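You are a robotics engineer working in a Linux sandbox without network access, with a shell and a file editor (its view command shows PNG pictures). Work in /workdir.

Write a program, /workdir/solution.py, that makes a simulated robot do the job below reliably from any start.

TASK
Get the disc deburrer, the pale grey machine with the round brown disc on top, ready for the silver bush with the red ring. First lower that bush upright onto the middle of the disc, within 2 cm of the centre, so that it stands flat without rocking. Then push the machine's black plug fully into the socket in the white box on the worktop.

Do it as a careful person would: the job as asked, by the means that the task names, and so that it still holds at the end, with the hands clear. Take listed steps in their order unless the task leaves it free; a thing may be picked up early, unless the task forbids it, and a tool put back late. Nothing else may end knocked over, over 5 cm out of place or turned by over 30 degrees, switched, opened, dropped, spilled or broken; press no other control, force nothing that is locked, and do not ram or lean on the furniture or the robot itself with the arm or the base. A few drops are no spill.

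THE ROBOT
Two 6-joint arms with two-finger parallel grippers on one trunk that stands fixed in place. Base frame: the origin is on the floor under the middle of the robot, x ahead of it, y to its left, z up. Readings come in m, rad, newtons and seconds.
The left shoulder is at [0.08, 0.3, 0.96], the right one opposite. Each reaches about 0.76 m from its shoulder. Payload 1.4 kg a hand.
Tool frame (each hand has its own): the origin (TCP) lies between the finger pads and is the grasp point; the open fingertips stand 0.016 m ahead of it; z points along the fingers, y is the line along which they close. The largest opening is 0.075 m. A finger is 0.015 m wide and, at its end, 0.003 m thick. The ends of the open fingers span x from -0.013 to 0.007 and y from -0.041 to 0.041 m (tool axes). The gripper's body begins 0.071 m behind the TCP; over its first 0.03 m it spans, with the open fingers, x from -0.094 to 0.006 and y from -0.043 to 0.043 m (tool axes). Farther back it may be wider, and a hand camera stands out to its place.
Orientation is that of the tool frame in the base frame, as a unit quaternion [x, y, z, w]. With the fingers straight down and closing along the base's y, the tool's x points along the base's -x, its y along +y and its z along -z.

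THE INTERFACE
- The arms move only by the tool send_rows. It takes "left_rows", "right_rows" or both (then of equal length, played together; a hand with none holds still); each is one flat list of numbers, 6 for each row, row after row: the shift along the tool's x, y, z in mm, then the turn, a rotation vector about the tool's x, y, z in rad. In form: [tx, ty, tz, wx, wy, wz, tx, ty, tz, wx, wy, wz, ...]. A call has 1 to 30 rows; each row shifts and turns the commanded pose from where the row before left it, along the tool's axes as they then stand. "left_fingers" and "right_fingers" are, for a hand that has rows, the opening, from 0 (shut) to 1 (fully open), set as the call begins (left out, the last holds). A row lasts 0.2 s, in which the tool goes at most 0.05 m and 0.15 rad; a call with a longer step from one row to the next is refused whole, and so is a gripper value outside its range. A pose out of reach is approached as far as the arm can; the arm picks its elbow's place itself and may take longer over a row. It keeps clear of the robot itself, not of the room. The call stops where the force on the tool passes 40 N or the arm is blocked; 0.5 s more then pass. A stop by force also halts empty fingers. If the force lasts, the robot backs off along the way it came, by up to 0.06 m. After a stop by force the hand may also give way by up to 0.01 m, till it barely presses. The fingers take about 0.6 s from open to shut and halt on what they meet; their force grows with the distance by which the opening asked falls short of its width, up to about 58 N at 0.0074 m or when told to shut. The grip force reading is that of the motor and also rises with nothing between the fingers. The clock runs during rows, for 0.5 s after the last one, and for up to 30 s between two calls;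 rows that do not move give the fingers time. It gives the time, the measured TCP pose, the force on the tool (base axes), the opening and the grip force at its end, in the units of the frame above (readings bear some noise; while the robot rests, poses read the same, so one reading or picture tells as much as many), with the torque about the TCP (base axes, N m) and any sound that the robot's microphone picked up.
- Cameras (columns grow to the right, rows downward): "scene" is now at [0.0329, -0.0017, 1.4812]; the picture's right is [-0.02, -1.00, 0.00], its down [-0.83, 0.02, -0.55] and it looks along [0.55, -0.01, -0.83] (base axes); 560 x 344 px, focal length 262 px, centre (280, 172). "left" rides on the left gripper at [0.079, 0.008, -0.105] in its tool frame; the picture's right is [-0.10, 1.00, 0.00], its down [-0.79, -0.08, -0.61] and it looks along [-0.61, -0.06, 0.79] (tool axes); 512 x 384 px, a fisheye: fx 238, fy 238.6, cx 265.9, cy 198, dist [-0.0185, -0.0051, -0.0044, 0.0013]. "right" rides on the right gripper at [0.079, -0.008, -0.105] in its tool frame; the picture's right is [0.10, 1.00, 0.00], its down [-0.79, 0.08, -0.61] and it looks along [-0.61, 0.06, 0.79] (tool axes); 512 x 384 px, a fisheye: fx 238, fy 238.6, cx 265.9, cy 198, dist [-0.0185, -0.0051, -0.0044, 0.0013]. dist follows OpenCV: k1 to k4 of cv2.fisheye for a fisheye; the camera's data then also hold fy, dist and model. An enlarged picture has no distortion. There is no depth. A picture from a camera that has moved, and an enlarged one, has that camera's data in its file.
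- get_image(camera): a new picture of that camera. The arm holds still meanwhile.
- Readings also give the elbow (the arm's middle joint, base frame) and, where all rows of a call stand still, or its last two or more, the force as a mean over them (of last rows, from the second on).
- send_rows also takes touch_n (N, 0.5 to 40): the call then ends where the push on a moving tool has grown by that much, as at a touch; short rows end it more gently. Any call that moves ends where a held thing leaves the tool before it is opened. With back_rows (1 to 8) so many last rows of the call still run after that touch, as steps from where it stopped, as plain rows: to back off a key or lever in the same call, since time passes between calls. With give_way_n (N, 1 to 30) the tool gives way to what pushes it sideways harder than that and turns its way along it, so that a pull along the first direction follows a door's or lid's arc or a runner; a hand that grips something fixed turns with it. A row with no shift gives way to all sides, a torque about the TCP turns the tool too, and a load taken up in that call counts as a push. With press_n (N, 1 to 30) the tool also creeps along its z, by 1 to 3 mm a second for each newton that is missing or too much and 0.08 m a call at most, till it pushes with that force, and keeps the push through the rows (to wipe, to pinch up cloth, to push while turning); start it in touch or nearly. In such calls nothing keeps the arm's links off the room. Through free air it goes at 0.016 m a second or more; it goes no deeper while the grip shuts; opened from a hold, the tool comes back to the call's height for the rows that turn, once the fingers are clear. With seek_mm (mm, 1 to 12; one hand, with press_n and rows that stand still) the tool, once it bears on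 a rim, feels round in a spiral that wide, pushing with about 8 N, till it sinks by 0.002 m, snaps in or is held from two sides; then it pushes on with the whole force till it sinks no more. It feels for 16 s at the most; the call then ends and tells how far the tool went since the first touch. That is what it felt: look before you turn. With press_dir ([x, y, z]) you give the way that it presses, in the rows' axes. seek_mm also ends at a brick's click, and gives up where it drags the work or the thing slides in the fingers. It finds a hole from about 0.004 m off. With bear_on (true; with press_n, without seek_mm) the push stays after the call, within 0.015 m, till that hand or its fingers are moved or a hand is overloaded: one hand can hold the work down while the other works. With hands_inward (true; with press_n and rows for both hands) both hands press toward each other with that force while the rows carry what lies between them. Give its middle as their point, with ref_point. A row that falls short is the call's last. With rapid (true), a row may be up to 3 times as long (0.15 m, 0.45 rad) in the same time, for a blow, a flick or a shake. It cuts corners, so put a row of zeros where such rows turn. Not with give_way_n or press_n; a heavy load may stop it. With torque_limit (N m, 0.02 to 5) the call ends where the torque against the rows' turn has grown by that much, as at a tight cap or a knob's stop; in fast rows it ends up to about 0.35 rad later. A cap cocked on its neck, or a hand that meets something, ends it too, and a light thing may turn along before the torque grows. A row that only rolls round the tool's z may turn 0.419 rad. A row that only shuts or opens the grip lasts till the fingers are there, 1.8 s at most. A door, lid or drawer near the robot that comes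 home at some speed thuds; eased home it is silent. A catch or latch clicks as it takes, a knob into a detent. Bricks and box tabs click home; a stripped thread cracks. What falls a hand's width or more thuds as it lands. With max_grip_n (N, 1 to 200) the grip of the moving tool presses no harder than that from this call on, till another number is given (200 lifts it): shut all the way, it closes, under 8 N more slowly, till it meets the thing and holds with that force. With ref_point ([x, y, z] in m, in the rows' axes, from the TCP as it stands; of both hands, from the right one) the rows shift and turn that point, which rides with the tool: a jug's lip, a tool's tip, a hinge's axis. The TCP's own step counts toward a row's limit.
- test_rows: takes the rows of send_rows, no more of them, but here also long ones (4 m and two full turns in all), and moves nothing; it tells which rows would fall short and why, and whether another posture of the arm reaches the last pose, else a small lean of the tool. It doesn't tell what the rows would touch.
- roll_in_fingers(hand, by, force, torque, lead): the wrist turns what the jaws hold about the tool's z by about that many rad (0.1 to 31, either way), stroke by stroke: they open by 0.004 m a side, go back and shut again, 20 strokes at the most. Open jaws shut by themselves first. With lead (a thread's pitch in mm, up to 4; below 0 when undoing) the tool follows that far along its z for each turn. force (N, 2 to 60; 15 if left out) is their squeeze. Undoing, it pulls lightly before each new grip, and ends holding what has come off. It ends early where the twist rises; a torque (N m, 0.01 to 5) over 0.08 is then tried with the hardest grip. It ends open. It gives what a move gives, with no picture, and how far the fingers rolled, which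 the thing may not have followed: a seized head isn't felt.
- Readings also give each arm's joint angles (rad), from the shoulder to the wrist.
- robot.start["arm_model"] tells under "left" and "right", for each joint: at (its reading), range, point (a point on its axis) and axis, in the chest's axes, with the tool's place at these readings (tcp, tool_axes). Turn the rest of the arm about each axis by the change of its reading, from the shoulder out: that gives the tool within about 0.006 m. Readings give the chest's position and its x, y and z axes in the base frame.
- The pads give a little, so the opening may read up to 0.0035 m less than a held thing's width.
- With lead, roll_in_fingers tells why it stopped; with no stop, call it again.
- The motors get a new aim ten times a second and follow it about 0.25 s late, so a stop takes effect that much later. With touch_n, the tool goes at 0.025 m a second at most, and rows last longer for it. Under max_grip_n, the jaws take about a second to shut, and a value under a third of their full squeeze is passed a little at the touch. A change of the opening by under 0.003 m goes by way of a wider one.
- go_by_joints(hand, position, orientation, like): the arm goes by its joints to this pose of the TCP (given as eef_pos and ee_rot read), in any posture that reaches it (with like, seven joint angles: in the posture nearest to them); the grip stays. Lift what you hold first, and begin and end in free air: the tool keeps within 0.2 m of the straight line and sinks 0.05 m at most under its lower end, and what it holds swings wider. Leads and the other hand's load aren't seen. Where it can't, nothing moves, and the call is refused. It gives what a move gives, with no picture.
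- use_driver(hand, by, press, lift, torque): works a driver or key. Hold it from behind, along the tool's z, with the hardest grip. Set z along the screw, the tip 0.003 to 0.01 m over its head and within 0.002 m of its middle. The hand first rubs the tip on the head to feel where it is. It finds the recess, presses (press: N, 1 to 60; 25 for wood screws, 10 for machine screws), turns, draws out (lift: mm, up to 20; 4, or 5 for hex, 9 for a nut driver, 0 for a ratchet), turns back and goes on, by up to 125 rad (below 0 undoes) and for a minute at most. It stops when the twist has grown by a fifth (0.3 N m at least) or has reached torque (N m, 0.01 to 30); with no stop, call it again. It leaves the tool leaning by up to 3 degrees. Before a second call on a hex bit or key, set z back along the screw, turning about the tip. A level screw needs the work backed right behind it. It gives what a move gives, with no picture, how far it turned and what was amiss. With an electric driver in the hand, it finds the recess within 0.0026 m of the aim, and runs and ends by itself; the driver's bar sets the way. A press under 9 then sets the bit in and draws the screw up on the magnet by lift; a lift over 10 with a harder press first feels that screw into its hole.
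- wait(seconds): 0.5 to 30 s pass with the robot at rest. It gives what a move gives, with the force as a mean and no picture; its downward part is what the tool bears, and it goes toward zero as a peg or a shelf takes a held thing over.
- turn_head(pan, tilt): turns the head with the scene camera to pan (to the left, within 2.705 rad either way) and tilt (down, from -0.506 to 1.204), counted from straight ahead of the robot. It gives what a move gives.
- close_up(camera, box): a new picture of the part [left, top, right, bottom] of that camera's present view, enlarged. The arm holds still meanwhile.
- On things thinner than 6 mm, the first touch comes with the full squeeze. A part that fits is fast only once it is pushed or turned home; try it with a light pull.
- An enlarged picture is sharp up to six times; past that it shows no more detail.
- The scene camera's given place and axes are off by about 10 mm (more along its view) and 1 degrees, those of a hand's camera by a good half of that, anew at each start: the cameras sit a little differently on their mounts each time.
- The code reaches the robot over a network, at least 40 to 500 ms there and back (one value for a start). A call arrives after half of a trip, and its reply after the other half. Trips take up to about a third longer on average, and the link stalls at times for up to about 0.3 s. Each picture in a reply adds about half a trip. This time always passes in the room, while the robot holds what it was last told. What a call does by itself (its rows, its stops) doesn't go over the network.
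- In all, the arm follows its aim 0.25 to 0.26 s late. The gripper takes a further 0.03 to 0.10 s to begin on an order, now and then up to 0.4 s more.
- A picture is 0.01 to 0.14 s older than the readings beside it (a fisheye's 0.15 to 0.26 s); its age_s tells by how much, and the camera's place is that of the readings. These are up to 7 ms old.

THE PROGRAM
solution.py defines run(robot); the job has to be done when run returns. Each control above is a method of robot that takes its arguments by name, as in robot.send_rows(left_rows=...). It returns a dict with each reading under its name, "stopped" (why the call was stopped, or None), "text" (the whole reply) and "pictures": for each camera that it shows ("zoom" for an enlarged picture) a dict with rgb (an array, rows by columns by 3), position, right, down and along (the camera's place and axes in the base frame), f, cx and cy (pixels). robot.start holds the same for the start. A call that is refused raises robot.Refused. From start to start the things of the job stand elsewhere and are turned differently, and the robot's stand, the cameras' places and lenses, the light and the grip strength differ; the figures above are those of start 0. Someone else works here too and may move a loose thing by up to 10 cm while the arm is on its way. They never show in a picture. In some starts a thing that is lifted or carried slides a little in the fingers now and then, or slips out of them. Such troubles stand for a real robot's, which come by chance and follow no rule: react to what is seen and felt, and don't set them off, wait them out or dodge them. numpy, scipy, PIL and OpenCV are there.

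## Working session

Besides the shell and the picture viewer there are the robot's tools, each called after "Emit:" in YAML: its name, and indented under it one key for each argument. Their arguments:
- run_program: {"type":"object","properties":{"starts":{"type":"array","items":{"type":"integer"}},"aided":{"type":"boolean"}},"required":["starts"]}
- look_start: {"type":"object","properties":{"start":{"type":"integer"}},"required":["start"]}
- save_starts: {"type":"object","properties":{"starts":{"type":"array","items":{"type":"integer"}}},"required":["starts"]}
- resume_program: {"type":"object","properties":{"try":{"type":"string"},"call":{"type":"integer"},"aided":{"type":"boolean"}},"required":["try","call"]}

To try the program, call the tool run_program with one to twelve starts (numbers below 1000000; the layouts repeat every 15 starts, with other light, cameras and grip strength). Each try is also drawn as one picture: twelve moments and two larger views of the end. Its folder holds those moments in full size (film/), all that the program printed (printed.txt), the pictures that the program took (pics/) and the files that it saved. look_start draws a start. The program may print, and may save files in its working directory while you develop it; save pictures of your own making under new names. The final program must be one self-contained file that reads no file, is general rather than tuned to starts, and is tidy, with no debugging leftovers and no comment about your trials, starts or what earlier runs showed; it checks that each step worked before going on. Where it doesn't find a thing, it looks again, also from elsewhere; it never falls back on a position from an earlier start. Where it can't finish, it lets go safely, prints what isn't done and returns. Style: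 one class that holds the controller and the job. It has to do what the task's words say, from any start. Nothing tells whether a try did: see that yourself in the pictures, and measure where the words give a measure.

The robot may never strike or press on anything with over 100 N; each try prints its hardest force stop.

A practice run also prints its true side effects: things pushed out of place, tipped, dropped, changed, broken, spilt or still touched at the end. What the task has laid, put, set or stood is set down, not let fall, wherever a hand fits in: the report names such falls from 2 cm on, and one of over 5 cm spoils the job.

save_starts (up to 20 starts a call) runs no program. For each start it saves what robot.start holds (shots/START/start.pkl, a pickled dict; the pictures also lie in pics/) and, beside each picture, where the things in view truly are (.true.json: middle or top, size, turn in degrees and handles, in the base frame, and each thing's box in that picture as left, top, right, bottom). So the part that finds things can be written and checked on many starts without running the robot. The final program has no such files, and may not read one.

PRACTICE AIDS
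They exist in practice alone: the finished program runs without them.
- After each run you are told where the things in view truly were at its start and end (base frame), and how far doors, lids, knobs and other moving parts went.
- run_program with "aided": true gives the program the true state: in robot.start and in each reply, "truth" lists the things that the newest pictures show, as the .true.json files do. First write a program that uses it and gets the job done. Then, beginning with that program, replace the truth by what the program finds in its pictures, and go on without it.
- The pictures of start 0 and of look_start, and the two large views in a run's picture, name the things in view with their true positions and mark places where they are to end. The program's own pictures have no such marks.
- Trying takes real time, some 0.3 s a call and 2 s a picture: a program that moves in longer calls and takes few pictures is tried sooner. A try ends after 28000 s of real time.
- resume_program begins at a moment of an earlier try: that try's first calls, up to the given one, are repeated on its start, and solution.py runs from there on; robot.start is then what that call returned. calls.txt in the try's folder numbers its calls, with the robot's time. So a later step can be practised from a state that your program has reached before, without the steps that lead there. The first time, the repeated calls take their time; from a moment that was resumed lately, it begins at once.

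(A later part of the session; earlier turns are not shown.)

```bash
cd /workdir/dev; cat p3.py p4.py
```

```text
# ---------------------------------------------------------------- the arm and the hand

JOINTS = [0, 1, 3, 4, 5, 6]                         # the readings that are real joints
STIFFNESS = np.array([80, 80, 80, 10, 10, 10.0])    # N m / rad
ELBOW_STEP = 0.05                                   # a row's change of 1 / elbow angle; faster, the arm trails its readings
GIVE = 0.0004                                       # m / N: how far the arm bends without the readings showing it
FULL = 0.075                                        # the widest opening


def hand_pose(place, azimuth, lean, roll=0):
    """Fingers leaning forward from straight down, toward the azimuth; without roll they close level (degrees)."""
    return pose(place, about(Z, azimuth) @ about(X, roll) @ about(-Y, lean) @ np.diag([-1.0, 1, -1]))


def raised(hand, way):
    """A hand's pose moved upward in the plane of its pads."""
    return moved(hand, way * unit(Z - hand[:3, 1] * hand[2, 1]))


def heading(direction):
    return np.degrees(np.arctan2(direction[..., 1], direction[..., 0]))


def tilt(P):
    return np.degrees(np.arccos(np.clip(P[..., 2, 2], -1, 1)))


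def levelled(P):
    """P set upright by the least turn."""
    axis = np.cross(P[..., :3, 2], Z)
    return moved(P, 0, unit(axis) * np.radians(tilt(P))[..., None])


def forward(arm, q):
    """The tool's pose and Jacobian at joint angles q."""
    P, points, lines = np.eye(4), [], []
    for k in range(6):
        points.append(apply(P, arm["point"][k]) + 0 * q[..., :3])
        lines.append(axes(P) @ arm["axis"][k] + 0 * q[..., :3])
        R = turn((q[..., k, None] - arm["at"][k]) * arm["axis"][k])
        P = P @ pose(arm["point"][k] - R @ arm["point"][k], R)
    P, points, lines = P @ arm["tool"], np.stack(points, -2), np.stack(lines, -2)
    return P, np.concatenate([np.cross(lines, at(P)[..., None, :] - points), lines], -1).swapaxes(-1, -2)


def solve(arm, goals, margin):
    """Joint angles, a margin short of their limits, that bring the tool to these poses' places, turned most like them."""
    low, high = arm["range"].T + [[0, 0, 0.42, 0, 0, 0], [0] * 6] + np.outer([margin, -margin], [1, 1, 1, 1, 1, 0.3])
    q = arm["at"] + 0 * at(goals)[..., :1]
    for lever in np.geomspace(0.3, 0.015, 18):
        (P, J), over = forward(arm, q), np.clip(q, low, high) - q
        weight = np.r_[1, 1, 1, lever, lever, 2.5 * lever]
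        miss, J = twist(P, goals) * weight, J * weight[:, None]
        stiffness = J.swapaxes(-1, -2) @ J + np.eye(6) * ((over != 0) + 0.01 * lever ** 2)[..., None]
        step = np.linalg.solve(stiffness, J.swapaxes(-1, -2) @ miss[..., None] + over[..., None])[..., 0]
        q = q + step / np.maximum(1, np.abs(step).max(-1, keepdims=True) / 0.4)
    return q


def feasible(arm, goals, margin, point=np.zeros(3)):
    """These poses, turned about a point of the tool as far as the arm needs to reach them."""
    arm, goals = dict(arm, tool=arm["tool"] @ pose(point)), goals @ pose(point)
    nearest = forward(arm, solve(arm, goals, margin))[0]
    miss = at(goals) - at(nearest)
    return moved(nearest, miss * (norm(miss, axis=-1, keepdims=True) < 0.003)) @ pose(-point)


def stages(start, end, shift, angle, eased=False, least=0):
    """Poses on the straight way to the end, in steps of at most this shift and angle."""
    way = twist(start, end)
    count = int(max(norm(way[:3]) / shift, norm(way[3:]) / angle, least) * (1.5 if eased else 1)) + 1
    share = np.linspace(0, 1, count + 1)[1:, None]
    share = share ** 2 * (3 - 2 * share) if eased else share
    return list(moved(start, share * way[:3], share * way[3:]))


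def hand_points(width):
    """Points on the fingers, the gripper's body and its camera, in the tool frame."""
    z, share, outer, side = grid(np.linspace(0.016, -0.06, 9), (0, 0.33, 0.67, 1), (0, 1), (1, -1)).T
    back = np.interp(z, (-0.045, -0.035, 0.016), (-0.093, -0.06, -0.005))
    fingers = np.stack([0.007 + share * (back - 0.007), side * outer * (0.008 - 0.31 * z), z], 1)
    body = grid((-0.094, -0.044, 0.006), (-0.045, 0, 0.045), (-0.071, -0.1, -0.15))
    points = np.vstack([fingers, body, grid((0.071, 0.093), (-0.02, 0.02), (-0.101, -0.123)), [[0.04, 0, -0.112]]])
    return points + np.multiply.outer(width, np.outer(np.r_[side, np.zeros(len(points) - len(side))], Y / 2))


def plug_grips():
    """Ways to hold the plug: on its flanks, over a diagonal, or on its ends, before or beyond the cord.
    Gives the hand's poses in the plug's frame, its turn from the cord's heading, and what speaks against each."""
    kinds = np.array([(0, 0, 0), (35, 0, 1.3), (41, 0, 0.9), (48, 0, 0.7), (53, 0, 0.8), (58, 0, 1.3), (90, 1, 0.2), (90, -1, 1.4)])
    k, side, lean, rise = grid(range(len(kinds)), (1, -1), np.arange(-15, 71, 5), (-0.002, 0.001, 0.004, 0.007)).T
    swivel, beside, drawback = kinds[k.astype(int)].T
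    depth = np.where(swivel % 90, -0.001, -0.006)
    hands = hand_pose(np.outer(rise, Z), side * swivel - 90, lean) @ pose(np.outer(depth, Z))
    z, share = grid(np.linspace(0.016, -0.024, 41), np.linspace(0, 1, 21)).T
    breadths = 0.012 + 1.08 * (0.016 - z)
    pad = apply(hands, np.stack([0.007 - share * breadths, 0 * z, z], 1))
    room = np.sqrt(np.maximum(0.0072 ** 2 - (pad[..., 2] - G['sz']) ** 2, 0))
    beside *= side
    shift = -np.outer(beside * np.where(room > 0, room + beside[:, None] * pad[..., 0], 0).max(1), X)
    covered = (np.abs(pad + shift[:, None]) < [G['px'], G['py'], G['pz']]).all(-1) @ breadths * 50
    return moved(hands, shift), side * swivel, drawback + 70 / (covered + 1) + (rise / 0.012) ** 2 + ((lean - 35) / np.where(lean > 35, 24, 60)) ** 2


def breadth(held):
    """How wide a plug at this pose in the tool frame is between the fingers."""
    return 2 * np.abs(held[..., 1, :3]) @ [G['px'], G['py'], G['pz']]


def clearance(poses, width, boxes):
    points = apply(poses, hand_points(width))
    return np.min([distance(box, points).min(-1) for box in boxes], 0)


def arm_model(start, hand):
    model, chest = start["arm_model"][hand], pose(start["chest position"], np.transpose(start["chest axes"]))
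    part = {key: np.array(model[key], float)[JOINTS] for key in ("at", "range", "point", "axis")}
    tool = pose(model["tcp"], Rotation.from_matrix(np.transpose(model["tool_axes"])).as_matrix())
    return dict(part, point=apply(chest, part["point"]), axis=unit(part["axis"] @ axes(chest).T), tool=chest @ tool)


class Job:
    """Moves both arms and does the job. Places are given in the frame that the head's camera sees."""

    def __init__(self, robot):
        self.robot, self.now = robot, dict(robot.start)
        self.wide = robot.start["pictures"]["scene"]
        hands = ("left", "right")
        self.arm = {hand: arm_model(robot.start, hand) for hand in hands}
        self.aim = {hand: self.read(hand) for hand in hands}        # the commanded pose
        self.home = dict(self.aim)
        self.fisheye = {hand: robot.start["pictures"][hand] for hand in hands}
        self.mount = {hand: inv(self.read(hand)) @ camera(self.fisheye[hand])["pose"] for hand in hands}
        self.lens_shift = {hand: np.zeros(3) for hand in hands}     # where its camera truly sits on the hand
        self.fault = {hand: np.zeros(9) for hand in hands}          # errors of six joints and of the frame's origin
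        self.doubt = {hand: np.diag(np.r_[np.radians([1, 1, 1.5, 3.5, 3, 2.5]), [0.015] * 3] ** 2) for hand in hands}
        self.force = dict.fromkeys(hands, 0.0)                      # upward, N
        self.boxes, self.white, self.snapped, self.plug, self.unrest = {}, {}, False, np.eye(4), 0

    # ------------------------------------------------------------ moving

    def read(self, hand):
        return pose(self.now[hand + "_eef_pos"], Rotation.from_quat(self.now[hand + "_ee_rot"]).as_matrix())

    def joints(self, hand):
        return np.array(self.now[hand + "_joint angles"])[JOINTS]

    def width(self, hand):
        return self.now[hand + "_gripper_width"]

    def effect(self, hand, q):
        """How the nine errors shift and turn the tool."""
        return np.hstack([forward(self.arm[hand], q)[1], np.eye(6, 3)])

    def where(self, hand):
        """The tool's pose, corrected by what its camera has seen."""
        off = self.effect(hand, self.joints(hand)) @ self.fault[hand]
        return moved(self.read(hand), off[:3], off[3:])

    def send(self, hand, aims, opening=None, **options):
        """Play one row to each of these commanded poses. Tells whether all were played."""
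        if opening is not None:
            options[hand + "_fingers"] = float(np.clip(opening / FULL, 0, 1))
        for first in range(0, len(aims), 30):
            part, before = np.array(aims[first:first + 30]), self.joints(hand)
            steps = twist(np.eye(4), inv(np.concatenate([[self.aim[hand]], part[:-1]])) @ part)
            reply = self.robot.send_rows(**{hand + "_rows": (steps * spread(1000, np.degrees(1))).ravel().tolist()}, **options)
            self.now.update(reply)
            self.snapped |= "snap" in str(reply.get("heard"))
            self.unrest = min(2, 0.6 + 4 * abs(1 / self.joints(hand)[2] - 1 / before[2]))
            self.doubt[hand] += np.diag(np.r_[0.03 * (self.joints(hand) - before), 0, 0, 0] ** 2)
            if reply["stopped"] or any("out of reach" in key for key in reply):
                self.aim[hand], self.force[hand] = self.read(hand), 0.0
                return False
            self.aim[hand] = part[-1]
        return True

    def glide(self, hand, aims, speed=0.15, **options):
        """Take the command through these poses on straight lines, easing in and out, and rest."""
        path, rows = [self.aim[hand]], [self.aim[hand]]
        for aim in aims:
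            path += stages(path[-1], aim, 0.2 * speed, min(0.13, 1.2 * speed), True)
        swings = np.abs(np.diff(1 / solve(self.arm[hand], np.array(path), 0.03)[:, 2])) / ELBOW_STEP
        for aim, swing in zip(feasible(self.arm[hand], np.array(path[1:]), 0.03), swings):
            rows += stages(rows[-1], aim, 0.048, 0.145, least=swing)
        return self.send(hand, rows[1:] + rows[-1:] * int(min(6, 1 + swings.sum() / 3)), **options)

    def aim_for(self, hand, goal):
        """The command under which the tool truly stands at the goal and exerts the force that is set."""
        q = solve(self.arm[hand], goal, 0)
        off = self.effect(hand, q) @ self.fault[hand]
        return self.loaded(hand, moved(goal, -off[:3], -off[3:]), q, self.force[hand] * Z)

    def loaded(self, hand, aim, q, force):
        """A command with the lead that the soft joints, at angles q, need for this force."""
        P, J = forward(self.arm[hand], q)
        lead = twist(P, forward(self.arm[hand], q + J[:3].T @ force / STIFFNESS)[0])
        return moved(aim, lead[:3], lead[3:])

    def exert(self, hand, force, **options):
        """Make the tool bear a weight where it is, or with a negative force, press down."""
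        change, self.force[hand] = force - self.force[hand], force
        return self.glide(hand, [self.loaded(hand, self.aim[hand], self.joints(hand), change * Z)], **options)

    def ease(self, hand):
        """Go from pressing to barely touching, without lifting what was pressed."""
        here, self.force[hand] = moved(self.where(hand), -GIVE * self.force[hand] * Z), -1.5
        self.go(hand, here)

    def go(self, hand, *goals, **options):
        """Go to these poses. Near full stretch the joints' friction reads as a great force: such a stop is not final."""
        for goal in goals:
            for tries in range(4):
                if self.glide(hand, [self.aim_for(hand, goal)], **options):
                    break
                if tries == 3 or self.joints(hand)[2] > 0.7:
                    return False
        return True

    def settle(self, hand, goal, within=0.0015, tries=6, point=np.zeros(3), speed=0.05):
        """Lead the command beyond the goal till the soft joints have brought a point of the tool there."""
        for done in range(tries + 1):
            miss = twist(self.where(hand) @ pose(point), goal @ pose(point))
            if norm(miss[:3] / within) < 1 and norm(miss[3:]) < 0.02:
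                return True
            miss[2] *= 0.75 if miss[2] < 0 else 1
            aim = moved(self.aim[hand] @ pose(point), miss[:3], miss[3:]) @ pose(-point)
            if done == tries or norm(at(aim) - at(self.aim_for(hand, goal))) > 0.04:
                return False
            self.glide(hand, [aim], speed)

    def fingers(self, hand, opening, **options):
        self.send(hand, [self.aim[hand]] * 4, opening, **options)
        return self.width(hand)

    def reachable(self, hand, goals, point=np.zeros(3), margin=0.1):
        """These poses, turned about a point of the tool as far as the arm needs."""
        arm, shift = dict(self.arm[hand], at=self.arm[hand]["at"] - self.fault[hand][:6]), self.fault[hand][6:]
        return moved(feasible(arm, moved(goals, -shift), margin, point), shift)

    def crowding(self, poses, opening):
        """How near the hand comes to the things at these poses; 1 is a touch."""
        return np.exp(-clearance(poses, opening, self.boxes.values()) / 0.005)

    def strain(self, hand, poses, opening, rise=0.03):
        """How near these poses, and those a little higher, come to the arm's limits and to the things; 1 is too near."""
        both = np.stack([poses, moved(poses, rise * Z)])
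        short = norm(twist(both, self.reachable(hand, both, margin=0.3)), axis=-1).max(0)
        return (short / 0.1) ** 2 + 1.5 * self.crowding(poses, opening)

    # ------------------------------------------------------------ looking

    def surface(self, centre, span, step):
        """Points on whatever is uppermost, within span of a centre."""
        offsets = np.arange(-span, span + step / 2, step)
        points = grid(centre[0] + offsets, centre[1] + offsets, [self.table])
        for P, half in self.boxes.values():
            over = (np.abs(apply(inv(P), points)[:, :2]) < half[:2]).all(1)
            points[over, 2] = np.maximum(points[over, 2], P[2, 3] + half[2])
        return points

    def close_up(self, name, low, high, size):
        low, high = np.clip(low, 0, size - 20), np.clip(high, 20, size)
        box = [int(v) for v in np.r_[low, np.maximum(high, low + 20)]]
        return camera(self.robot.close_up(camera=name, box=box)["pictures"]["zoom"])

    def head_view(self, point, span):
        """An enlarged picture from the head, span metres wide round a point."""
        cam = camera(self.wide)
        half = span / 2 * scale(cam, point) * cam["size"] / cam["size"][0]
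        return self.close_up("scene", project(cam, point) - half, project(cam, point) + half, cam["size"])

    def face(self, pan, down):
        self.now.update(self.robot.turn_head(pan=float(pan), tilt=float(down)))
        self.wide = self.robot.get_image(camera="scene")["pictures"]["scene"]

    def hand_view(self, hand, points, margin=0.012):
        """An enlarged picture from a hand, once it has come to rest, that takes in these points."""
        if self.unrest:
            self.now.update(self.robot.wait(seconds=float(self.unrest)))
            self.unrest = 0
        lens, shift = self.fisheye[hand], pose(self.lens_shift[hand])
        seen = apply(inv(self.where(hand) @ shift @ self.mount[hand]), np.atleast_2d(points))
        angles = np.arccos(unit(seen)[:, 2:]) * unit(seen[:, :2])
        uv, pad = [lens["cx"], lens["cy"]] + lens["f"] * angles, lens["f"] * margin / norm(seen, axis=1, keepdims=True)
        low, high = (uv - pad).min(0), (uv + pad).max(0)
        size = np.array(lens["rgb"].shape[1::-1])
        half = np.clip((high - low).max() / 2, 45, 160)
        middle = np.clip((low + high) / 2, half, size - half)
        cam = self.close_up(hand, middle - half, middle + half, size)
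        cam["pose"] = self.where(hand) @ shift @ inv(self.read(hand)) @ cam["pose"]
        return cam

    def calibrate(self, hand, side):
        """Find where the camera sits on the hand, from the open fingertips against the light room."""
        self.glide(hand, [hand_pose(at(self.home[hand]) + [-0.025, 0, 0.095], 0, 15)])
        for lean, azimuth in ((70, 0), (75, 20), (75, -20), (65, 35)):
            self.go(hand, hand_pose([0.46, side * 0.28, self.table + 0.23], side * azimuth, lean), opening=FULL)
            tips = apply(self.where(hand), grid([0.007], np.array([-1, 1]) * (self.width(hand) / 2 + 0.0015), [0.016]))
            cam = self.hand_view(hand, tips, 0.025)
            spots = [find_fingertip(cam, tip, axes(self.where(hand)) @ [0.4, 0, 1]) for tip in tips]
            if all(spot is not None for spot in spots):
                across = np.array([np.eye(3) - np.outer(d, d) for d in ray(cam, np.array(spots))])
                eye = np.linalg.solve(across.sum(0), (across @ tips[..., None]).sum(0)[:, 0])
                if norm(across @ (tips - eye)[..., None], axis=1).max() < 0.0015 and norm(eye - at(cam["pose"])) < 0.03:
                    self.lens_shift[hand] = (eye - at(cam["pose"])) @ axes(self.where(hand))
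                    return
        raise RuntimeError(f"the {hand} camera does not show the fingertips")

    def bearings(self, hand, cam, finder, known):
        """Correct the hand's pose, and this picture's, by a fixed thing whose pose is known."""
        doubt = self.doubt[hand] + np.diag(np.r_[np.radians([0.1, 0.1, 0.1, 0.4, 0.3, 0.3]), [0.0015] * 3] ** 2)
        before, H = self.where(hand), self.effect(hand, self.joints(hand))
        H[:3] += np.cross(H[3:].T, at(known) - at(before)).T
        sigma = np.sqrt(np.diag(H @ doubt @ H.T)) + spread(0.004, 1)
        found = finder(cam, known, sigma, min(0.08, 2.5 * sigma[:3].max() + 0.01))
        if found["score"] < 0.42 or found["shown"] < 0.25:
            return False
        noise = inv(found["info"] + np.diag(spread(0.1, 30) ** -2.0)) + np.diag(spread(0.0002, 0.3) ** 2)
        gain = doubt @ H.T @ inv(H @ doubt @ H.T + noise)
        self.fault[hand] += gain @ twist(found["pose"], known)
        self.doubt[hand] = doubt - gain @ H @ doubt
        cam["pose"] = self.where(hand) @ inv(before) @ cam["pose"]
        return True

    def survey(self):
        """Find the machine, the socket and the bin from the head."""
        for pan, down in ((None, None), (0, 0.8), (0.6, 0.8), (-0.6, 0.8), (0, 0.45), (1.2, 0.8), (-1.2, 0.8)):
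            if pan is not None:
                self.face(pan, down)
            for disc in find_discs(camera(self.wide)):
                way = disc - 0.05 * Z - self.wide["position"]
                self.face(np.radians(heading(way)), np.arctan2(-way[2], norm(way[:2])))
                if self.survey_round(disc):
                    return
        raise RuntimeError("the deburrer and its socket are not to be seen")

    def survey_round(self, disc):
        whole = self.head_view(disc - 0.05 * Z, 0.8)
        socket = find_socket(whole, pose(disc - 0.057 * Z), spread((0.3, 0.3, 0.03), (1.5, 1.5, 30)), 0.3)
        if socket["score"] < 0.3:
            return False
        socket = find_socket(self.head_view(at(socket["pose"]), 0.25), socket["pose"], spread(0.02, (1.5, 1.5, 5)), 0.03)
        if socket["score"] < 0.55:
            return False
        self.socket = levelled(socket["pose"])
        self.table, R = self.socket[2, 3] - 0.039, axes(self.socket)
        cam = self.head_view(disc - 0.03 * Z, 0.4)
        disc = on_level(cam, project(cam, disc), self.table + 0.096)
        machine = find_machine(cam, pose(disc, R), spread((0.02, 0.02, 0.002), (1, 1, 3)), 0.03)
        if machine["score"] < 0.5:
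            return False
        self.machine = levelled(machine["pose"])
        self.boxes = dict(table=(self.socket @ pose([0.32, 0.15, -0.089]), (0.4, 0.6, 0.05)),
                          socket=(self.socket @ pose(-0.0195 * Z), (0.042, 0.042, 0.0195)),
                          case=(self.machine @ pose(-0.0535 * Z), (0.08, 0.085, 0.0425)),
                          disc=(self.machine @ pose(-0.005 * Z), (0.06, 0.06, 0.005)))
        self.boxes.update(zip(["bin"], find_bin(whole, self.table, R)))
        return True

    def park(self, hand):
        """Take a hand back over the things, to beside its place at the start."""
        here = self.where(hand)
        side = np.sign(self.home[hand][1, 3])
        clear = hand_pose([0.42, side * 0.3, self.table + 0.22], 0, 50)
        self.go(hand, moved(here, max(0, self.table + 0.2 - here[2, 3]) * Z - 0.04 * unit(here[:3, 2] * [1, 1, 0])), clear)
```

```bash
cd /workdir/dev; cat p5.py devtail.py
```

```text
    # ------------------------------------------------------------ the bush (left hand)

    def machine_bearings(self):
        corners = apply(self.machine, grid((-0.08, 0.08), (-0.085, 0.085), (-0.06, 0)))
        return self.bearings("left", self.hand_view("left", corners, 0.02), find_machine, self.machine)

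    def bush_in(self, cam, centre, span):
        """The bush where it stands within span of a centre, or None."""
        cam["screens"] = [self.boxes[name] for name in ("case", "bin") if name in self.boxes]
        found = find_bush(cam, pose(self.surface(centre, span, 0.002)), spread((0.01, 0.01, 0.003), 2))
        return found["pose"] if found["score"] > 0.45 else None

    def bush_from_head(self):
        for side in (0.1, 0, 0.25, -0.15):
            centre = at(self.machine) + [-0.03, side, -0.06]
            bush = self.bush_in(self.head_view(centre, 0.45), centre, 0.2)
            if bush is not None:
                return bush

    def bush_at_hand(self, expected, span, degrees):
        """The bush as the left camera sees it, near an expected pose, or None."""
        cam = self.hand_view("left", apply(expected, np.outer((0, 0.057), Z)), 0.025 + span)
        offsets, turns = np.linspace(-span, span, 13), np.radians(np.linspace(-degrees, degrees, 7))
        neck = moved(expected @ pose(NECK * Z), grid(offsets, offsets, offsets)[:, None], np.outer(turns, self.where("left")[:3, 1]))
        found = find_bush(cam, (neck @ pose(-NECK * Z)).reshape(-1, 4, 4), spread(0.006, 3))
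        return found["pose"] if found["score"] > 0.45 else None

    def plan_bush(self, bush):
        """The hand's pose on the bush's neck from which it also reaches the disc."""
        azimuth, lean = np.arange(-80, 51, 5)[:, None], np.arange(35, 81, 5)
        grips, ends = [hand_pose(at(P) + NECK * Z, azimuth, lean) @ pose(-0.003 * Z) for P in (bush, self.machine)]
        cost = self.strain("left", grips, 0.045, 0.12) + self.strain("left", ends, 0.045).min(0)
        cost += (azimuth / 250) ** 2 + (lean / 200) ** 2
        self.say('plan bush', np.round(cost.min(), 2), azimuth[cost.argmin() // len(lean)], lean[cost.argmin() % len(lean)], loud=True)
        return grips.reshape(-1, 4, 4)[cost.argmin()]

    def take_bush(self, bush):
        """Grip the bush by its neck. Tells whether the fingers hold it."""
        grip = self.plan_bush(bush)
        high = max(0.05, self.table + 0.17 - grip[2, 3])
        self.go("left", moved(grip, high * Z), opening=0.045)
        for rise, span in ((0.035, 0.012), (0, 0.008)):
            self.go("left", moved(grip, rise * Z), speed=0.08)
            self.settle("left", moved(grip, rise * Z), 0.002, 4)
            self.tag = 'rise %g' % rise
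            seen = self.bush_at_hand(bush, span, 3)
            if seen is None:
                return False
            shift = apply(seen, NECK * Z) - apply(bush, NECK * Z)
            self.say('bush shift', _mm(shift), 'tilt %.1f' % tilt(seen), self.true(BUSH))
            bush, grip = moved(bush, shift), moved(grip, shift)
        self.settle("left", grip)
        self.bush_held = inv(self.where("left")) @ bush
        return 0.019 < self.fingers("left", 0) < 0.037

    def set_bush(self):
        """Carry the held bush over the machine and lower it onto the middle of the disc."""
        here = self.where("left")
        bush, self.force["left"] = here @ self.bush_held, BUSH_WEIGHT
        if not self.go("left", moved(here, (self.machine[2, 3] + 0.03 - bush[2, 3]) * Z), speed=0.1):
            return False
        turns = np.arange(-100, 101, 5)
        for gap in (0.025, 0.012):
            self.tag = 'held %g' % gap
            bush = self.bush_at_hand(self.where("left") @ self.bush_held, 0.01, 20)
            if bush is None:
                return False
            self.say('in hand', _mm(twist(self.where('left') @ self.bush_held, bush)), self.width('left'), self.true(BUSH))
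            self.bush_held = inv(self.where("left")) @ bush
            ends = pose(at(self.machine), about(Z, turns) @ axes(levelled(bush))) @ inv(self.bush_held)
            end = ends[np.argmin(self.strain("left", ends, FULL) + (turns / 300) ** 2)]
            if not self.go("left", moved(end, 0.03 * Z), speed=0.1):
                return False
            self.settle("left", moved(end, gap * Z), 0.003, 3)
            self.machine_bearings()
            turns = np.zeros(1)
        self.settle("left", moved(end, 0.004 * Z), 0.002, 4)
        self.say('low', self.true(BUSH), self.now['left_ft_force'])
        self.exert("left", -0.5, speed=0.03)
        for _ in range(4):
            before = self.where("left")[2, 3]
            self.say('down', _mm(twist(end, self.where('left'))), self.now['left_ft_force'])
            if not self.glide("left", [moved(self.aim["left"], -0.005 * Z)], 0.02):
                return False
            if before - self.where("left")[2, 3] < 0.001 and before < end[2, 3] + 0.004:
                break
        self.force["left"] = 0.0
        self.tag = 'down'; self.bush_at_hand(self.where("left") @ self.bush_held, 0.01, 20); self.say('down', self.true(BUSH))
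        self.fingers("left", FULL)
        return True

    def let_go(self, hand, opening, rise):
        """Open the fingers and lift them clear."""
        self.fingers(hand, opening)
        self.go(hand, moved(self.where(hand), rise * Z - 0.015 * unit(self.where(hand)[:3, 2] * [1, 1, 0])), speed=0.08)

    def stand_bush(self):
        self.calibrate("left", 1)
        for _ in range(6):
            self.go("left", hand_pose(at(self.machine) + [-0.18, 0.2, 0.1], -20, 45))
            self.tag = 'first'
            self.machine_bearings()
            bush = self.bush_from_head()
            if bush is None:
                raise RuntimeError("the bush is not to be seen")
            self.say('bush from head', _mm(at(bush) - at(self.machine)), self.true(BUSH), loud=True)
            if norm(at(bush) - at(self.machine)) < 0.012 and tilt(bush) < 8:
                self.boxes["bush"] = (bush @ pose(0.029 * Z), (0.018, 0.018, 0.029))
                return
            if self.take_bush(bush) and self.set_bush():
                self.go("left", self.where("left") @ pose(-0.05 * Z), speed=0.08)
            else:
                self.say('failed', self.width('left'), self.true(BUSH), loud=True)
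                self.let_go("left", 0.045, 0.11)
        raise RuntimeError("the bush does not stand on the middle of the disc")


# ================= dev only
import pickle as _pk, time as _tm
np.set_printoptions(precision=1, suppress=True, linewidth=170)
_LOG = []
BUSH = 'red-ringed short bush'
_PICS = []
def _mm(t): return np.round(t * [1000, 1000, 1000, 57.3, 57.3, 57.3][:len(t)], 1)
_camera = camera
def camera(p):
    c = _camera(p); c['raw'] = p['rgb']; return c
_fit = fit
def _logged(name):
    f = globals()[name]
    def g(cam, *a, **k):
        r = f(cam, *a, **k)
        if not any(cam['raw'] is p for p in _PICS): _PICS.append(cam['raw'])
        _LOG.append(dict(fn=name, pic=[cam['raw'] is p for p in _PICS].index(True), cam={k: cam[k] for k in ('pose', 'f', 'centre', 'screens')},
                         args=[x if not (isinstance(x, np.ndarray) and x.size > 200000) else None for x in a], kw=k, out=r, t=_JOB[0].now['time_s'], truth=_JOB[0].now.get('truth'), tag=_JOB[0].tag))
        return r
    globals()[name] = g
for _n in ('find_socket', 'find_machine', 'find_bush', 'find_plug', 'find_held_plug'):
    if _n in globals(): _logged(_n)
_JOB = [None]
class Dev(Job):
    tag = ''
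    def __init__(s, robot):
        _JOB[0] = s; s.lines = []; s.moves = []; super().__init__(robot)
    def say(s, *a, loud=False):
        line = '%3d %5.1f ' % (s.robot.n, s.now['time_s']) + ' '.join(str(x) for x in a)
        s.lines.append(('*' if loud else ' ') + line)
        if loud and globals().get('LOUD'): print(line)
    def send(s, hand, aims, opening=None, **o):
        ok = super().send(hand, aims, opening, **o)
        s.moves.append((hand, s.aim[hand], s.read(hand), s.where(hand), s.joints(hand), s.now[hand + '_ft_force'], s.width(hand), s.now['time_s']))
        if not ok or 'hear' in s.now['text'] or 'sound' in s.now['text']: s.say('SEND', hand, ok, str(s.now['stopped'])[:85], [l[:90] for l in s.now['text'].split('\n') if 'reach' in l or 'sound' in l or 'hear' in l], loud=True)
        return ok
    def settle(s, hand, goal, *a, **k):
        n = len(s.moves); ok = super().settle(hand, goal, *a, **k)
        s.say('settle', hand, ok, len(s.moves) - n, _mm(twist(goal, s.where(hand))), 'lead', _mm(twist(s.read(hand), s.aim[hand])))
        return ok
    def bearings(s, hand, cam, finder, known):
        b = s.where(hand); ok = super().bearings(hand, cam, finder, known)
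        s.say('bearings', hand, ok, '%.2f %.2f' % (_LOG[-1]['out']['score'], _LOG[-1]['out']['shown']), _mm(twist(b, s.where(hand))))
        return ok
    def true(s, name='disc deburrer plug'):
        T = {t['name']: t for t in s.now.get('truth', [])}
        if name in T:
            ref = s.T0['socket' if 'plug' in name else 'abrasive disc']['centre']; t = T[name]
            return 'TRUE %s yaw %s tilt %s' % (np.round((np.array(t['centre']) - [ref[0], ref[1], 0.909 if 'plug' in name else 0.87]) * 1000), t.get('yaw'), t.get('tilt'))
        return ''
    def close_up(s, name, low, high, size):
        low, high = np.clip(low, 0, size - 20), np.clip(high, 20, size)
        r = s.robot.close_up(camera=name, box=[int(v) for v in np.r_[low, np.maximum(high, low + 20)]])
        if 'truth' in r: s.now['truth'] = r['truth']
        return camera(r['pictures']['zoom'])
    def snap(s, cam, tag):
        _PICS.append(cam['raw']); _LOG.append(dict(fn='snap', pic=len(_PICS) - 1, cam={k: cam[k] for k in ('pose', 'f', 'centre', 'screens')}, args=[], kw={}, out=None, t=s.now['time_s'], truth=s.now.get('truth'), tag=tag))
    def dump(s):
        state = {k: v for k, v in s.__dict__.items() if k not in ('robot', 'now')}
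        _pk.dump(dict(log=_LOG, pics=_PICS, state=state), open('log.pkl', 'wb'))
        open('lines.txt', 'w').write('\n'.join(s.lines) + '\n')
import copy as _cp
class _Counted:
    def __init__(s, robot): s.r = robot; s.n = 0; s.start = robot.start; s.Refused = robot.Refused; s.shots = {}
    def __getattr__(s, name):
        f = getattr(s.r, name)
        def g(**k):
            if _JOB[0] is not None:
                s.shots[s.n] = _cp.deepcopy({k: v for k, v in _JOB[0].__dict__.items() if k not in ('robot', 'now', 'lines', 'moves', 'wide', 'fisheye')})
            s.n += 1
            return f(**k)
        return g
def run(robot):
    robot = _Counted(robot)
    if 'RESUME' in globals():
        old = _pk.load(open('/workdir/runs/%s/log.pkl' % RESUME[0], 'rb'))
        job = Dev.__new__(Dev); job.__dict__.update(old['state']); job.__dict__.update(old['state'].get('shots', {}).get(RESUME[1], {}))
        job.robot, job.now, job.lines, job.moves = robot, dict(old['state'].get('last', {}), **robot.start), [], []; _JOB[0] = job; job.shots = None; job.last = None
        robot.n = RESUME[1]
    else:
        job = Dev(robot)
        job.T0 = {t['name']: t for t in robot.start.get('truth', [])}
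    try:
        main(job)
    except RuntimeError as e:
        job.say('GAVE UP', e, loud=True); print(e)
    finally:
        job.shots = robot.shots; job.last = {k: v for k, v in job.now.items() if k != 'pictures'}
        job.dump()
```

```bash
cd /workdir/dev; cat p6.py
```

```text
    # ------------------------------------------------------------ the plug (right hand)

    def socket_bearings(self, margin=0.012):
        corners = apply(self.socket, grid((-0.042, 0.042), (-0.042, 0.042), [0]))
        cam = self.hand_view("right", corners, margin)
        cam["screens"] = [(self.plug, (0.02, 0.022, 0.014))]
        if self.bearings("right", cam, find_socket, self.socket):
            self.white["right"] = self.plate_colour(cam)
            return True
        return False

    def plate_colour(self, cam):
        uv = project(cam, apply(self.socket, 0.033 * about(Z, np.arange(12) * 30) @ X))
        return np.median(sample(cam["rgb"], uv), 0)

    def plug_in(self, cam, name, groups, sigma, trust, least=9, **options):
        """Take the plug's pose from a picture, trying each group of poses. Tells whether it shows."""
        cam["screens"] = [self.boxes["socket"], self.boxes["case"]] + cam["screens"]
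        guesses = sum((plug_guesses(cam, poses, self.white[name], G['cnt'], **options) for poses in groups), [])
        found = find_plug(cam, guesses, self.white[name], sigma, self.plug, trust)
        if found["score"]:
            P = found["pose"]
            self.say('plug %s %.2f %.2f w%.0f' % (self.tag, found['score'], found['plain'], found['worth']), _mm(apply(P, -0.0103 * Z) - at(self.socket)), 'yaw %.0f tilt %.0f' % (heading(P[:3, 0]), tilt(P)), self.true())
        if found["score"] < 0.55 or found["worth"] < least:
            return False
        self.plug, self.eye = found["pose"], at(cam["pose"])
        return True

    def plug_poses(self, span, step, leans):
        """Poses near the plug's last one: on the worktop with each range of lean, on the socket's box, and in the socket."""
        places, turns = self.surface(at(self.plug), span, step), about(Z, np.arange(0, 180, 15))
        low, plate = places[places[:, 2] < self.table + 0.01], places[np.abs(places[:, 2] - self.socket[2, 3]) < 0.001]
        groups = [resting(low, leanings(*lean)[:, None] @ turns) for lean in leans]
        return groups + [resting(plate, leanings(*leans[0])[:, None] @ turns), self.seat(np.arange(0, 0.02, 0.002))]

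    def plug_from_head(self):
        """Search all that the cord reaches, with the hand aside."""
        self.go("right", hand_pose(at(self.socket) + [-0.08, -0.15, 0.12], 45, 45))
        self.tag = 'aside'
        self.socket_bearings(0.05)
        centre, sigma = at(self.socket) + [0.07, 0, 0], spread((0.005, 0.005, 0.001), 8)
        cam = self.head_view(centre, 0.3)
        self.white["scene"] = self.plate_colour(cam)
        for leans in ([(0, 0)], [(0, 0), (10, 45), (50, 100)]):
            self.tag = 'head'
            self.plug = pose(centre)
            if self.plug_in(cam, "scene", self.plug_poses(0.11, 0.004, leans), sigma, 0, 18 if len(leans) == 1 else 6):
                self.tag = 'head2'
                if self.plug_in(self.head_view(at(self.plug), 0.15), "scene", self.plug_poses(0.03, 0.003, leans), sigma, 2):
                    return
        raise RuntimeError("the plug is not to be seen")

    def plug_at_hand(self, span):
        """Look for the plug near its last place."""
        self.socket_bearings()
        cam = self.hand_view("right", at(self.plug), 0.035 + span)
        offsets = np.arange(-0.008, 0.009, 0.002)
        groups = [moved(self.plug, grid(offsets, offsets) @ cam["pose"][:3, :2].T)] + self.plug_poses(span, 0.004, [(0, 45)])
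        return self.plug_in(cam, "right", groups, spread((0.002, 0.002, 0.0015), 6), 6)

    def plug_in_fingers(self, span, degrees, trust):
        """Find how the plug lies in the fingers. Gripped flat on two faces, it can only swing."""
        here, held, width = self.where("right"), self.plug_held, self.width("right")
        k = np.argmax(np.abs(held[1, :2]))
        flat = abs(width - 2 * (G['px'], G['py'])[k]) < 0.0009
        swings = np.radians(np.arange(-degrees, degrees + 1, 5 if flat else 10))
        others, offsets = [0] if flat else swings, np.arange(-span, span + 0.001, 0.003)
        held = moved(held, -held[1, 3] * Y, flat * np.cross(held[:3, k], Y) * np.sign(held[1, k]))
        poses = moved(held, grid(offsets, [-0.002, 0, 0.002], offsets)[:, None], grid(others, swings, others))
        sigma = np.kron(np.eye(2), axes(here)) * spread(span / 4 + 0.001, (0.7, 4, 0.7) if flat else 5)
        self.plug = here @ held
        cam = self.hand_view("right", at(self.plug) - 0.005 * Z, 0.045)
        cam["screens"] = [(here @ pose([-0.015, side * (width / 2 + 0.006), -0.012]), (0.021, 0.006, 0.027)) for side in (1, -1)][:G['fs']]
        if not self.plug_in(cam, "right", [here @ poses.reshape(-1, 4, 4)] * 1, sigma, trust, turns=[0]):
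            return False
        self.say('held', _mm(twist(self.plug_held, inv(here) @ self.plug)), self.width('right'))
        self.plug_held = inv(here) @ self.plug
        return True

    def cord_heading(self, plug):
        """How far a plug is turned from its seat, counted the way that does not wind the cord round it."""
        return (heading(-axes(self.socket).T @ plug[:3, 1]) + 140) % 360 - 140

    def seating(self, held):
        """What speaks against seating a plug that is held like this: how far askew it has to go in, and want of room."""
        plugs, pins = self.seat(np.array([[-0.004], [0.012]])), apply(held, -PINS * Z)
        hands = self.reachable("right", plugs @ inv(held), pins)
        askew = twist(plugs[0], hands[0] @ held)[..., 3:] / np.radians([7, 7, 4])
        return (askew ** 2).sum(-1) + self.crowding(hands[1], breadth(held) + 0.004)

    def plan_plug(self, tried):
        """Choose a grip that the hand can take where the plug stands and keep into the socket, and an opening.
        The fingers may come a little askew: the plug turns to them as they shut."""
        grips, swivel, cost = plug_grips()
        cost += self.seating(inv(grips))
        k, yaw, roll = grid(range(len(grips)), np.arange(-18, 19, 6), np.arange(-25, 26, 5)).T
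        flat = swivel[k] % 90 == 0
        cost = cost[k] + (yaw / np.where(flat, 18, 1)) ** 2 + (roll / np.where(flat, 20, 14)) ** 2
        use = (cost < 16) & (np.abs(self.cord_heading(self.plug) + swivel[k] + yaw - 12) < 130)
        grips, cost, swivel, yaw, roll = grips[k[use]], cost[use], swivel[k[use]], yaw[use], roll[use]
        hands = self.plug @ pose(0 * Z, about(Z, yaw) @ turn(np.radians(roll)[:, None] * (about(Z, swivel) @ Y))) @ grips
        opening = np.minimum(breadth(inv(hands) @ self.plug) + 0.012, FULL)
        short = norm(twist(hands, self.reachable("right", hands, margin=0.07)), axis=1)
        tight = norm(twist(hands, self.reachable("right", hands, margin=0.25)), axis=1)
        cost += (short / 0.04) ** 2 + (tight / 0.09) ** 2 + 0.2 * norm(twist(self.where("right"), hands)[:, 3:], axis=1)
        for before in tried:
            cost += 0.5 * np.exp(-(norm(twist(before, hands) / spread(0.02, 20), axis=1)) ** 2)
        use = np.argsort(cost)[:5000]
        best = use[np.argmin(cost[use] + self.crowding(hands[use], opening[use] - 0.006))]
        self.say('plan e %.0f swivel %.0f lean %.0f h %.0f yaw %.0f roll %.0f az %.0f open %.0f gap %.1f short %.1f seat %.2f cost %.2f' % (self.cord_heading(self.plug), swivel[best], 180 - tilt(grips[best]), 1000 * apply(grips[best], 0.016 * Z)[2], yaw[best], roll[best], (heading(hands[best, :3, 1]) + 90) % 360 - 180, opening[best] * 1000, 1000 * clearance(hands[best], opening[best], self.boxes.values()), np.degrees(short[best]), self.seating(inv(grips[best])[None])[0], cost[best]), _mm(at(grips[best])), len(cost), loud=True)
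        self.plug_held = inv(grips[best])
        spare = clearance(hands[best], opening[best], self.boxes.values())
        return hands[best], min(FULL, opening[best] + np.clip(2 * spare - 0.004, 0, 0.008))

    def take_plug(self, tried):
        """Grip and lift the plug. Tells whether the fingers hold it."""
        grip, opening = self.plan_plug(tried)
        for _ in range(3):
            here, before = self.where("right"), grip
            above = moved(here, max(0, grip[2, 3] + 0.05 - here[2, 3]) * Z)
            above, hover = self.reachable("right", np.array([above, raised(grip, 0.05)]), margin=0.25)
            self.go("right", above, hover, opening=opening)
            self.settle("right", hover, (0.003, 0.003, 0.006), 2)
            self.tag = 'hover'
            if not self.plug_at_hand(0.024):
                return False
            grip, opening = self.plan_plug(tried)
            if norm(twist(before, grip) / spread(0.02, 20)) < 1:
                break
        tried.append(grip)
        self.fingers("right", opening)
        self.settle("right", self.reachable("right", raised(grip, 0.025), margin=0.18), (0.002, 0.002, 0.004), 3)
        self.plug_stood = self.plug
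        self.tag = 'low'
        if self.plug_at_hand(0.008) and norm(twist(self.plug_stood, self.plug) / spread(0.01, 15)) > 1:
            return False
        grip = self.reachable("right", moved(grip, at(self.plug) - at(self.plug_stood)), margin=0.05)
        self.settle("right", self.reachable("right", raised(grip, 0.012)), (0.002, 0.002, 0.004), 3)
        self.settle("right", grip, 0.002, 4)
        self.say('at', self.true()); self.snap(self.hand_view("right", at(self.plug), 0.05), 'at')
        width = self.fingers("right", 0)
        self.say('width %.1f for %.1f' % (1000 * width, 1000 * breadth(self.plug_held)), self.true(), loud=True)
        if not -0.003 < width - breadth(self.plug_held) < 0.0025:
            return False
        self.tag = 'lifted'
        self.go("right", self.reachable("right", moved(grip, 0.05 * Z), margin=0.2), speed=0.06)
        self.plug_in_fingers(0.009, 30, 3)
        return self.holds_plug()

    def holds_plug(self):
        return 0.03 < self.width("right") < 0.058

    def holding(self, plug):
        """The hand's pose that gives the held plug this pose, or as nearly as the arm can."""
        return self.reachable("right", plug @ inv(self.plug_held), apply(self.plug_held, -PINS * Z), 0.08)

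    def aloft(self, plug):
        """A pose of the plug above this one, where the cord hangs free of the socket's box and is not yet taut."""
        plug = moved(plug, (self.socket[2, 3] + PINS + 0.035 - plug[2, 3]) * Z)
        cord = apply(plug, -0.033 * Y) - apply(self.machine, CORD_ROOT)
        return moved(plug, -unit(cord) * max(0, norm(cord) - CORD))

    def seat(self, depth=0.0):
        """The plug's pose on the middle of the socket, with the cord leaving to the back and the pins so deep."""
        return self.socket @ pose(np.multiply.outer(PINS - depth, Z), about(Z, 90))

    def pins(self):
        """Where the plug's pins end, from the middle of the socket, and the line of sight, along which that is unsure."""
        tips = apply(self.plug, -PINS * Z)
        return tips - at(self.socket), unit(tips - self.eye)

    def sunk(self):
        """How deep the pins are in the socket."""
        tips, sight = self.pins()
        error = tips[:2] @ sight[:2] / (sight[:2] @ sight[:2])
        tips = tips - error * sight
        return -tips[2] * (abs(error) < 0.012 and norm(tips[:2]) < 0.004 and tilt(self.plug) < 18 and abs(self.cord_heading(self.plug)) < 15)

    def hold_at(self, goal, within, tries):
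        """Bring the held plug's pins to a pose."""
        self.settle("right", self.holding(goal), within, tries, apply(self.plug_held, -PINS * Z))

    def sight(self, span, degrees):
        self.socket_bearings()
        return self.holds_plug() and (self.plug_in_fingers(span, degrees, 5) or self.plug_in_fingers(0.012, 30, 2))

    def carry_plug(self, goal, gap):
        """Take the held plug up, round and across, and down to a gap above a pose."""
        start = self.where("right") @ self.plug_held
        share, spin = np.linspace(0, 1, 4), self.cord_heading(goal) - self.cord_heading(start)
        path = pose(at(start) + np.outer(share ** 2, at(goal) - at(start)), about(Z, share * spin) @ axes(levelled(start)))
        self.go("right", *[self.holding(self.aloft(P)) for P in path], self.holding(moved(goal, (gap + 0.008) * Z)), speed=0.1)
        if self.holds_plug():
            self.hold_at(moved(goal, gap * Z), (0.003, 0.003, 0.005), 3)

    def put_plug(self):
        """Put the held plug into the socket, or else back where it stood."""
        cost = self.seating(self.plug_held[None])[0]
        self.say('seating %.2f' % cost, loud=True)
        if cost < 8:
            self.carry_plug(self.seat(), 0.012)
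            self.tag = 'over'
            if self.sight(0.006, 20) and self.insert(self.seat()):
                return
        if self.holds_plug():
            self.carry_plug(self.plug_stood, 0.01)
            self.hold_at(moved(self.plug_stood, 0.002 * Z), (0.004, 0.004, 0.003), 3)
            self.say('stand', self.true(), loud=True)

    def insert(self, goal):
        """Feel for the holes, each time allowing for where the pins came down before. Tells whether they are in."""
        allowance = 0 * X
        for _ in range(6):
            self.hold_at(moved(goal, allowance + 0.005 * Z), (0.0015, 0.0015, 0.003), 4)
            self.tag = 'aim'
            if not self.sight(0.003, 10):
                return False
            self.hold_at(moved(goal, allowance + 0.003 * Z), (0.001, 0.001, 0.003), 5)
            self.say('aimed', _mm(apply(self.where('right') @ self.plug_held, -PINS * Z) - at(self.socket)), self.true(), loud=True)
            self.snap(self.head_view(at(self.socket) + 0.02 * Z, 0.15), 'aimed'); _LOG[-1].update(plug=self.where('right') @ self.plug_held, hand=self.where('right'), width=self.width('right'))
            self.glide("right", [moved(self.aim["right"], -0.005 * Z)], 0.02)
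            self.exert("right", -10, speed=0.05)
            pins = pose(apply(self.read("right") @ self.plug_held, -PINS * Z))
            self.glide("right", [pins @ pose(0 * Z, R) @ inv(pins) @ self.aim["right"] for R in about(Z, np.array([5, -5, 0]))], 0.05)
            self.ease("right")
            self.tag = 'pushed'
            if not self.sight(0.003, 10):
                return False
            self.say('pushed', _mm(self.pins()[0]), 'sunk %.1f' % (1000 * self.sunk()), self.true(), loud=True)
            if self.sunk() > 0.004:
                return True
            tips, sight = self.pins()
            allowance = np.clip(allowance - 0.7 * (tips - sight * tips[2] / sight[2]), -0.006, 0.006)
            self.exert("right", 0)
            self.glide("right", [moved(self.aim["right"], 0.006 * Z)], 0.03)
        return False

    def press_home(self, force):
        """Push on the plug's back with the shut fingertips, gently at first and then briefly with this force."""
        tip, top = np.array([0.005, 0, 0.016]), apply(self.seat(self.sunk()), 0.012 * Z)
        azimuth, lean = grid(np.arange(-20, 41, 5), np.arange(10, 60, 5)).T
        poses = hand_pose(top, azimuth, lean) @ pose(-tip)
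        goal = poses[np.argmin(self.strain("right", poses, 0.0) + (lean / 70) ** 2)]
        self.go("right", moved(goal, 0.025 * Z), speed=0.08, opening=0)
        self.settle("right", moved(goal, 0.01 * Z), (0.003, 0.003, 0.005), 2, tip)
        self.socket_bearings()
        self.settle("right", moved(goal, 0.003 * Z), (0.0015, 0.0015, 0.004), 4, tip)
        self.glide("right", [moved(self.aim["right"], -0.006 * Z)], 0.03)
        if self.exert("right", -8) and self.exert("right", -16):
            self.say('tip', _mm(apply(self.where('right'), tip) - at(self.socket)), self.true(), loud=True)
            if (np.abs(apply(self.where("right"), tip) - at(self.socket)) < (0.011, 0.011, 0.037)).all():
                self.exert("right", -force, speed=0.24)
            self.say('pressed', self.now['right_ft_force'], _mm(apply(self.where('right'), tip) - at(self.socket)), self.true(), loud=True)
        self.force["right"] = 0.0
        self.go("right", self.reachable("right", moved(goal, 0.04 * Z)), speed=0.2)

    def step_back(self):
        """Let go of the plug, rise clear of it and see where it is."""
        self.fingers("right", max(0.06, self.width("right")))
        self.say('open', self.true(), loud=True)
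        self.force["right"], here = 0.0, self.where("right")
        high = moved(here, max(0.01, self.socket[2, 3] + 0.075 - here[2, 3]) * Z)
        view = hand_pose(at(self.socket) + [-0.01, 0, 0.08], 10, 35)
        self.go("right", self.reachable("right", high, margin=0.2), self.reachable("right", view, margin=0.2), speed=0.1)
        self.tag = 'left'
        self.plug = self.seat(0.01)
        if not (self.plug_at_hand(0.008) and self.sunk() > 0.002):
            self.plug_from_head()

    def plug_up(self):
        self.calibrate("right", -1)
        self.plug_from_head()
        tried, forces = [], [42, 38, 32]
        for _ in range(PLUG_TRIES):
            if self.sunk() > 0.002 and forces:
                self.press_home(forces.pop())
            elif self.take_plug(tried):
                self.put_plug()
            self.step_back()
            self.say('sunk %.1f' % (1000 * self.sunk()), loud=True)
            if self.sunk() > (0.015 if self.snapped else 0.018):
                self.say('DONE', self.true(), loud=True)
                return
        raise RuntimeError("the plug is not in its socket")

    def work(self):
        self.survey()
        self.stand_bush()
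        self.park("left")
        self.plug_up()
        self.park("right")
```

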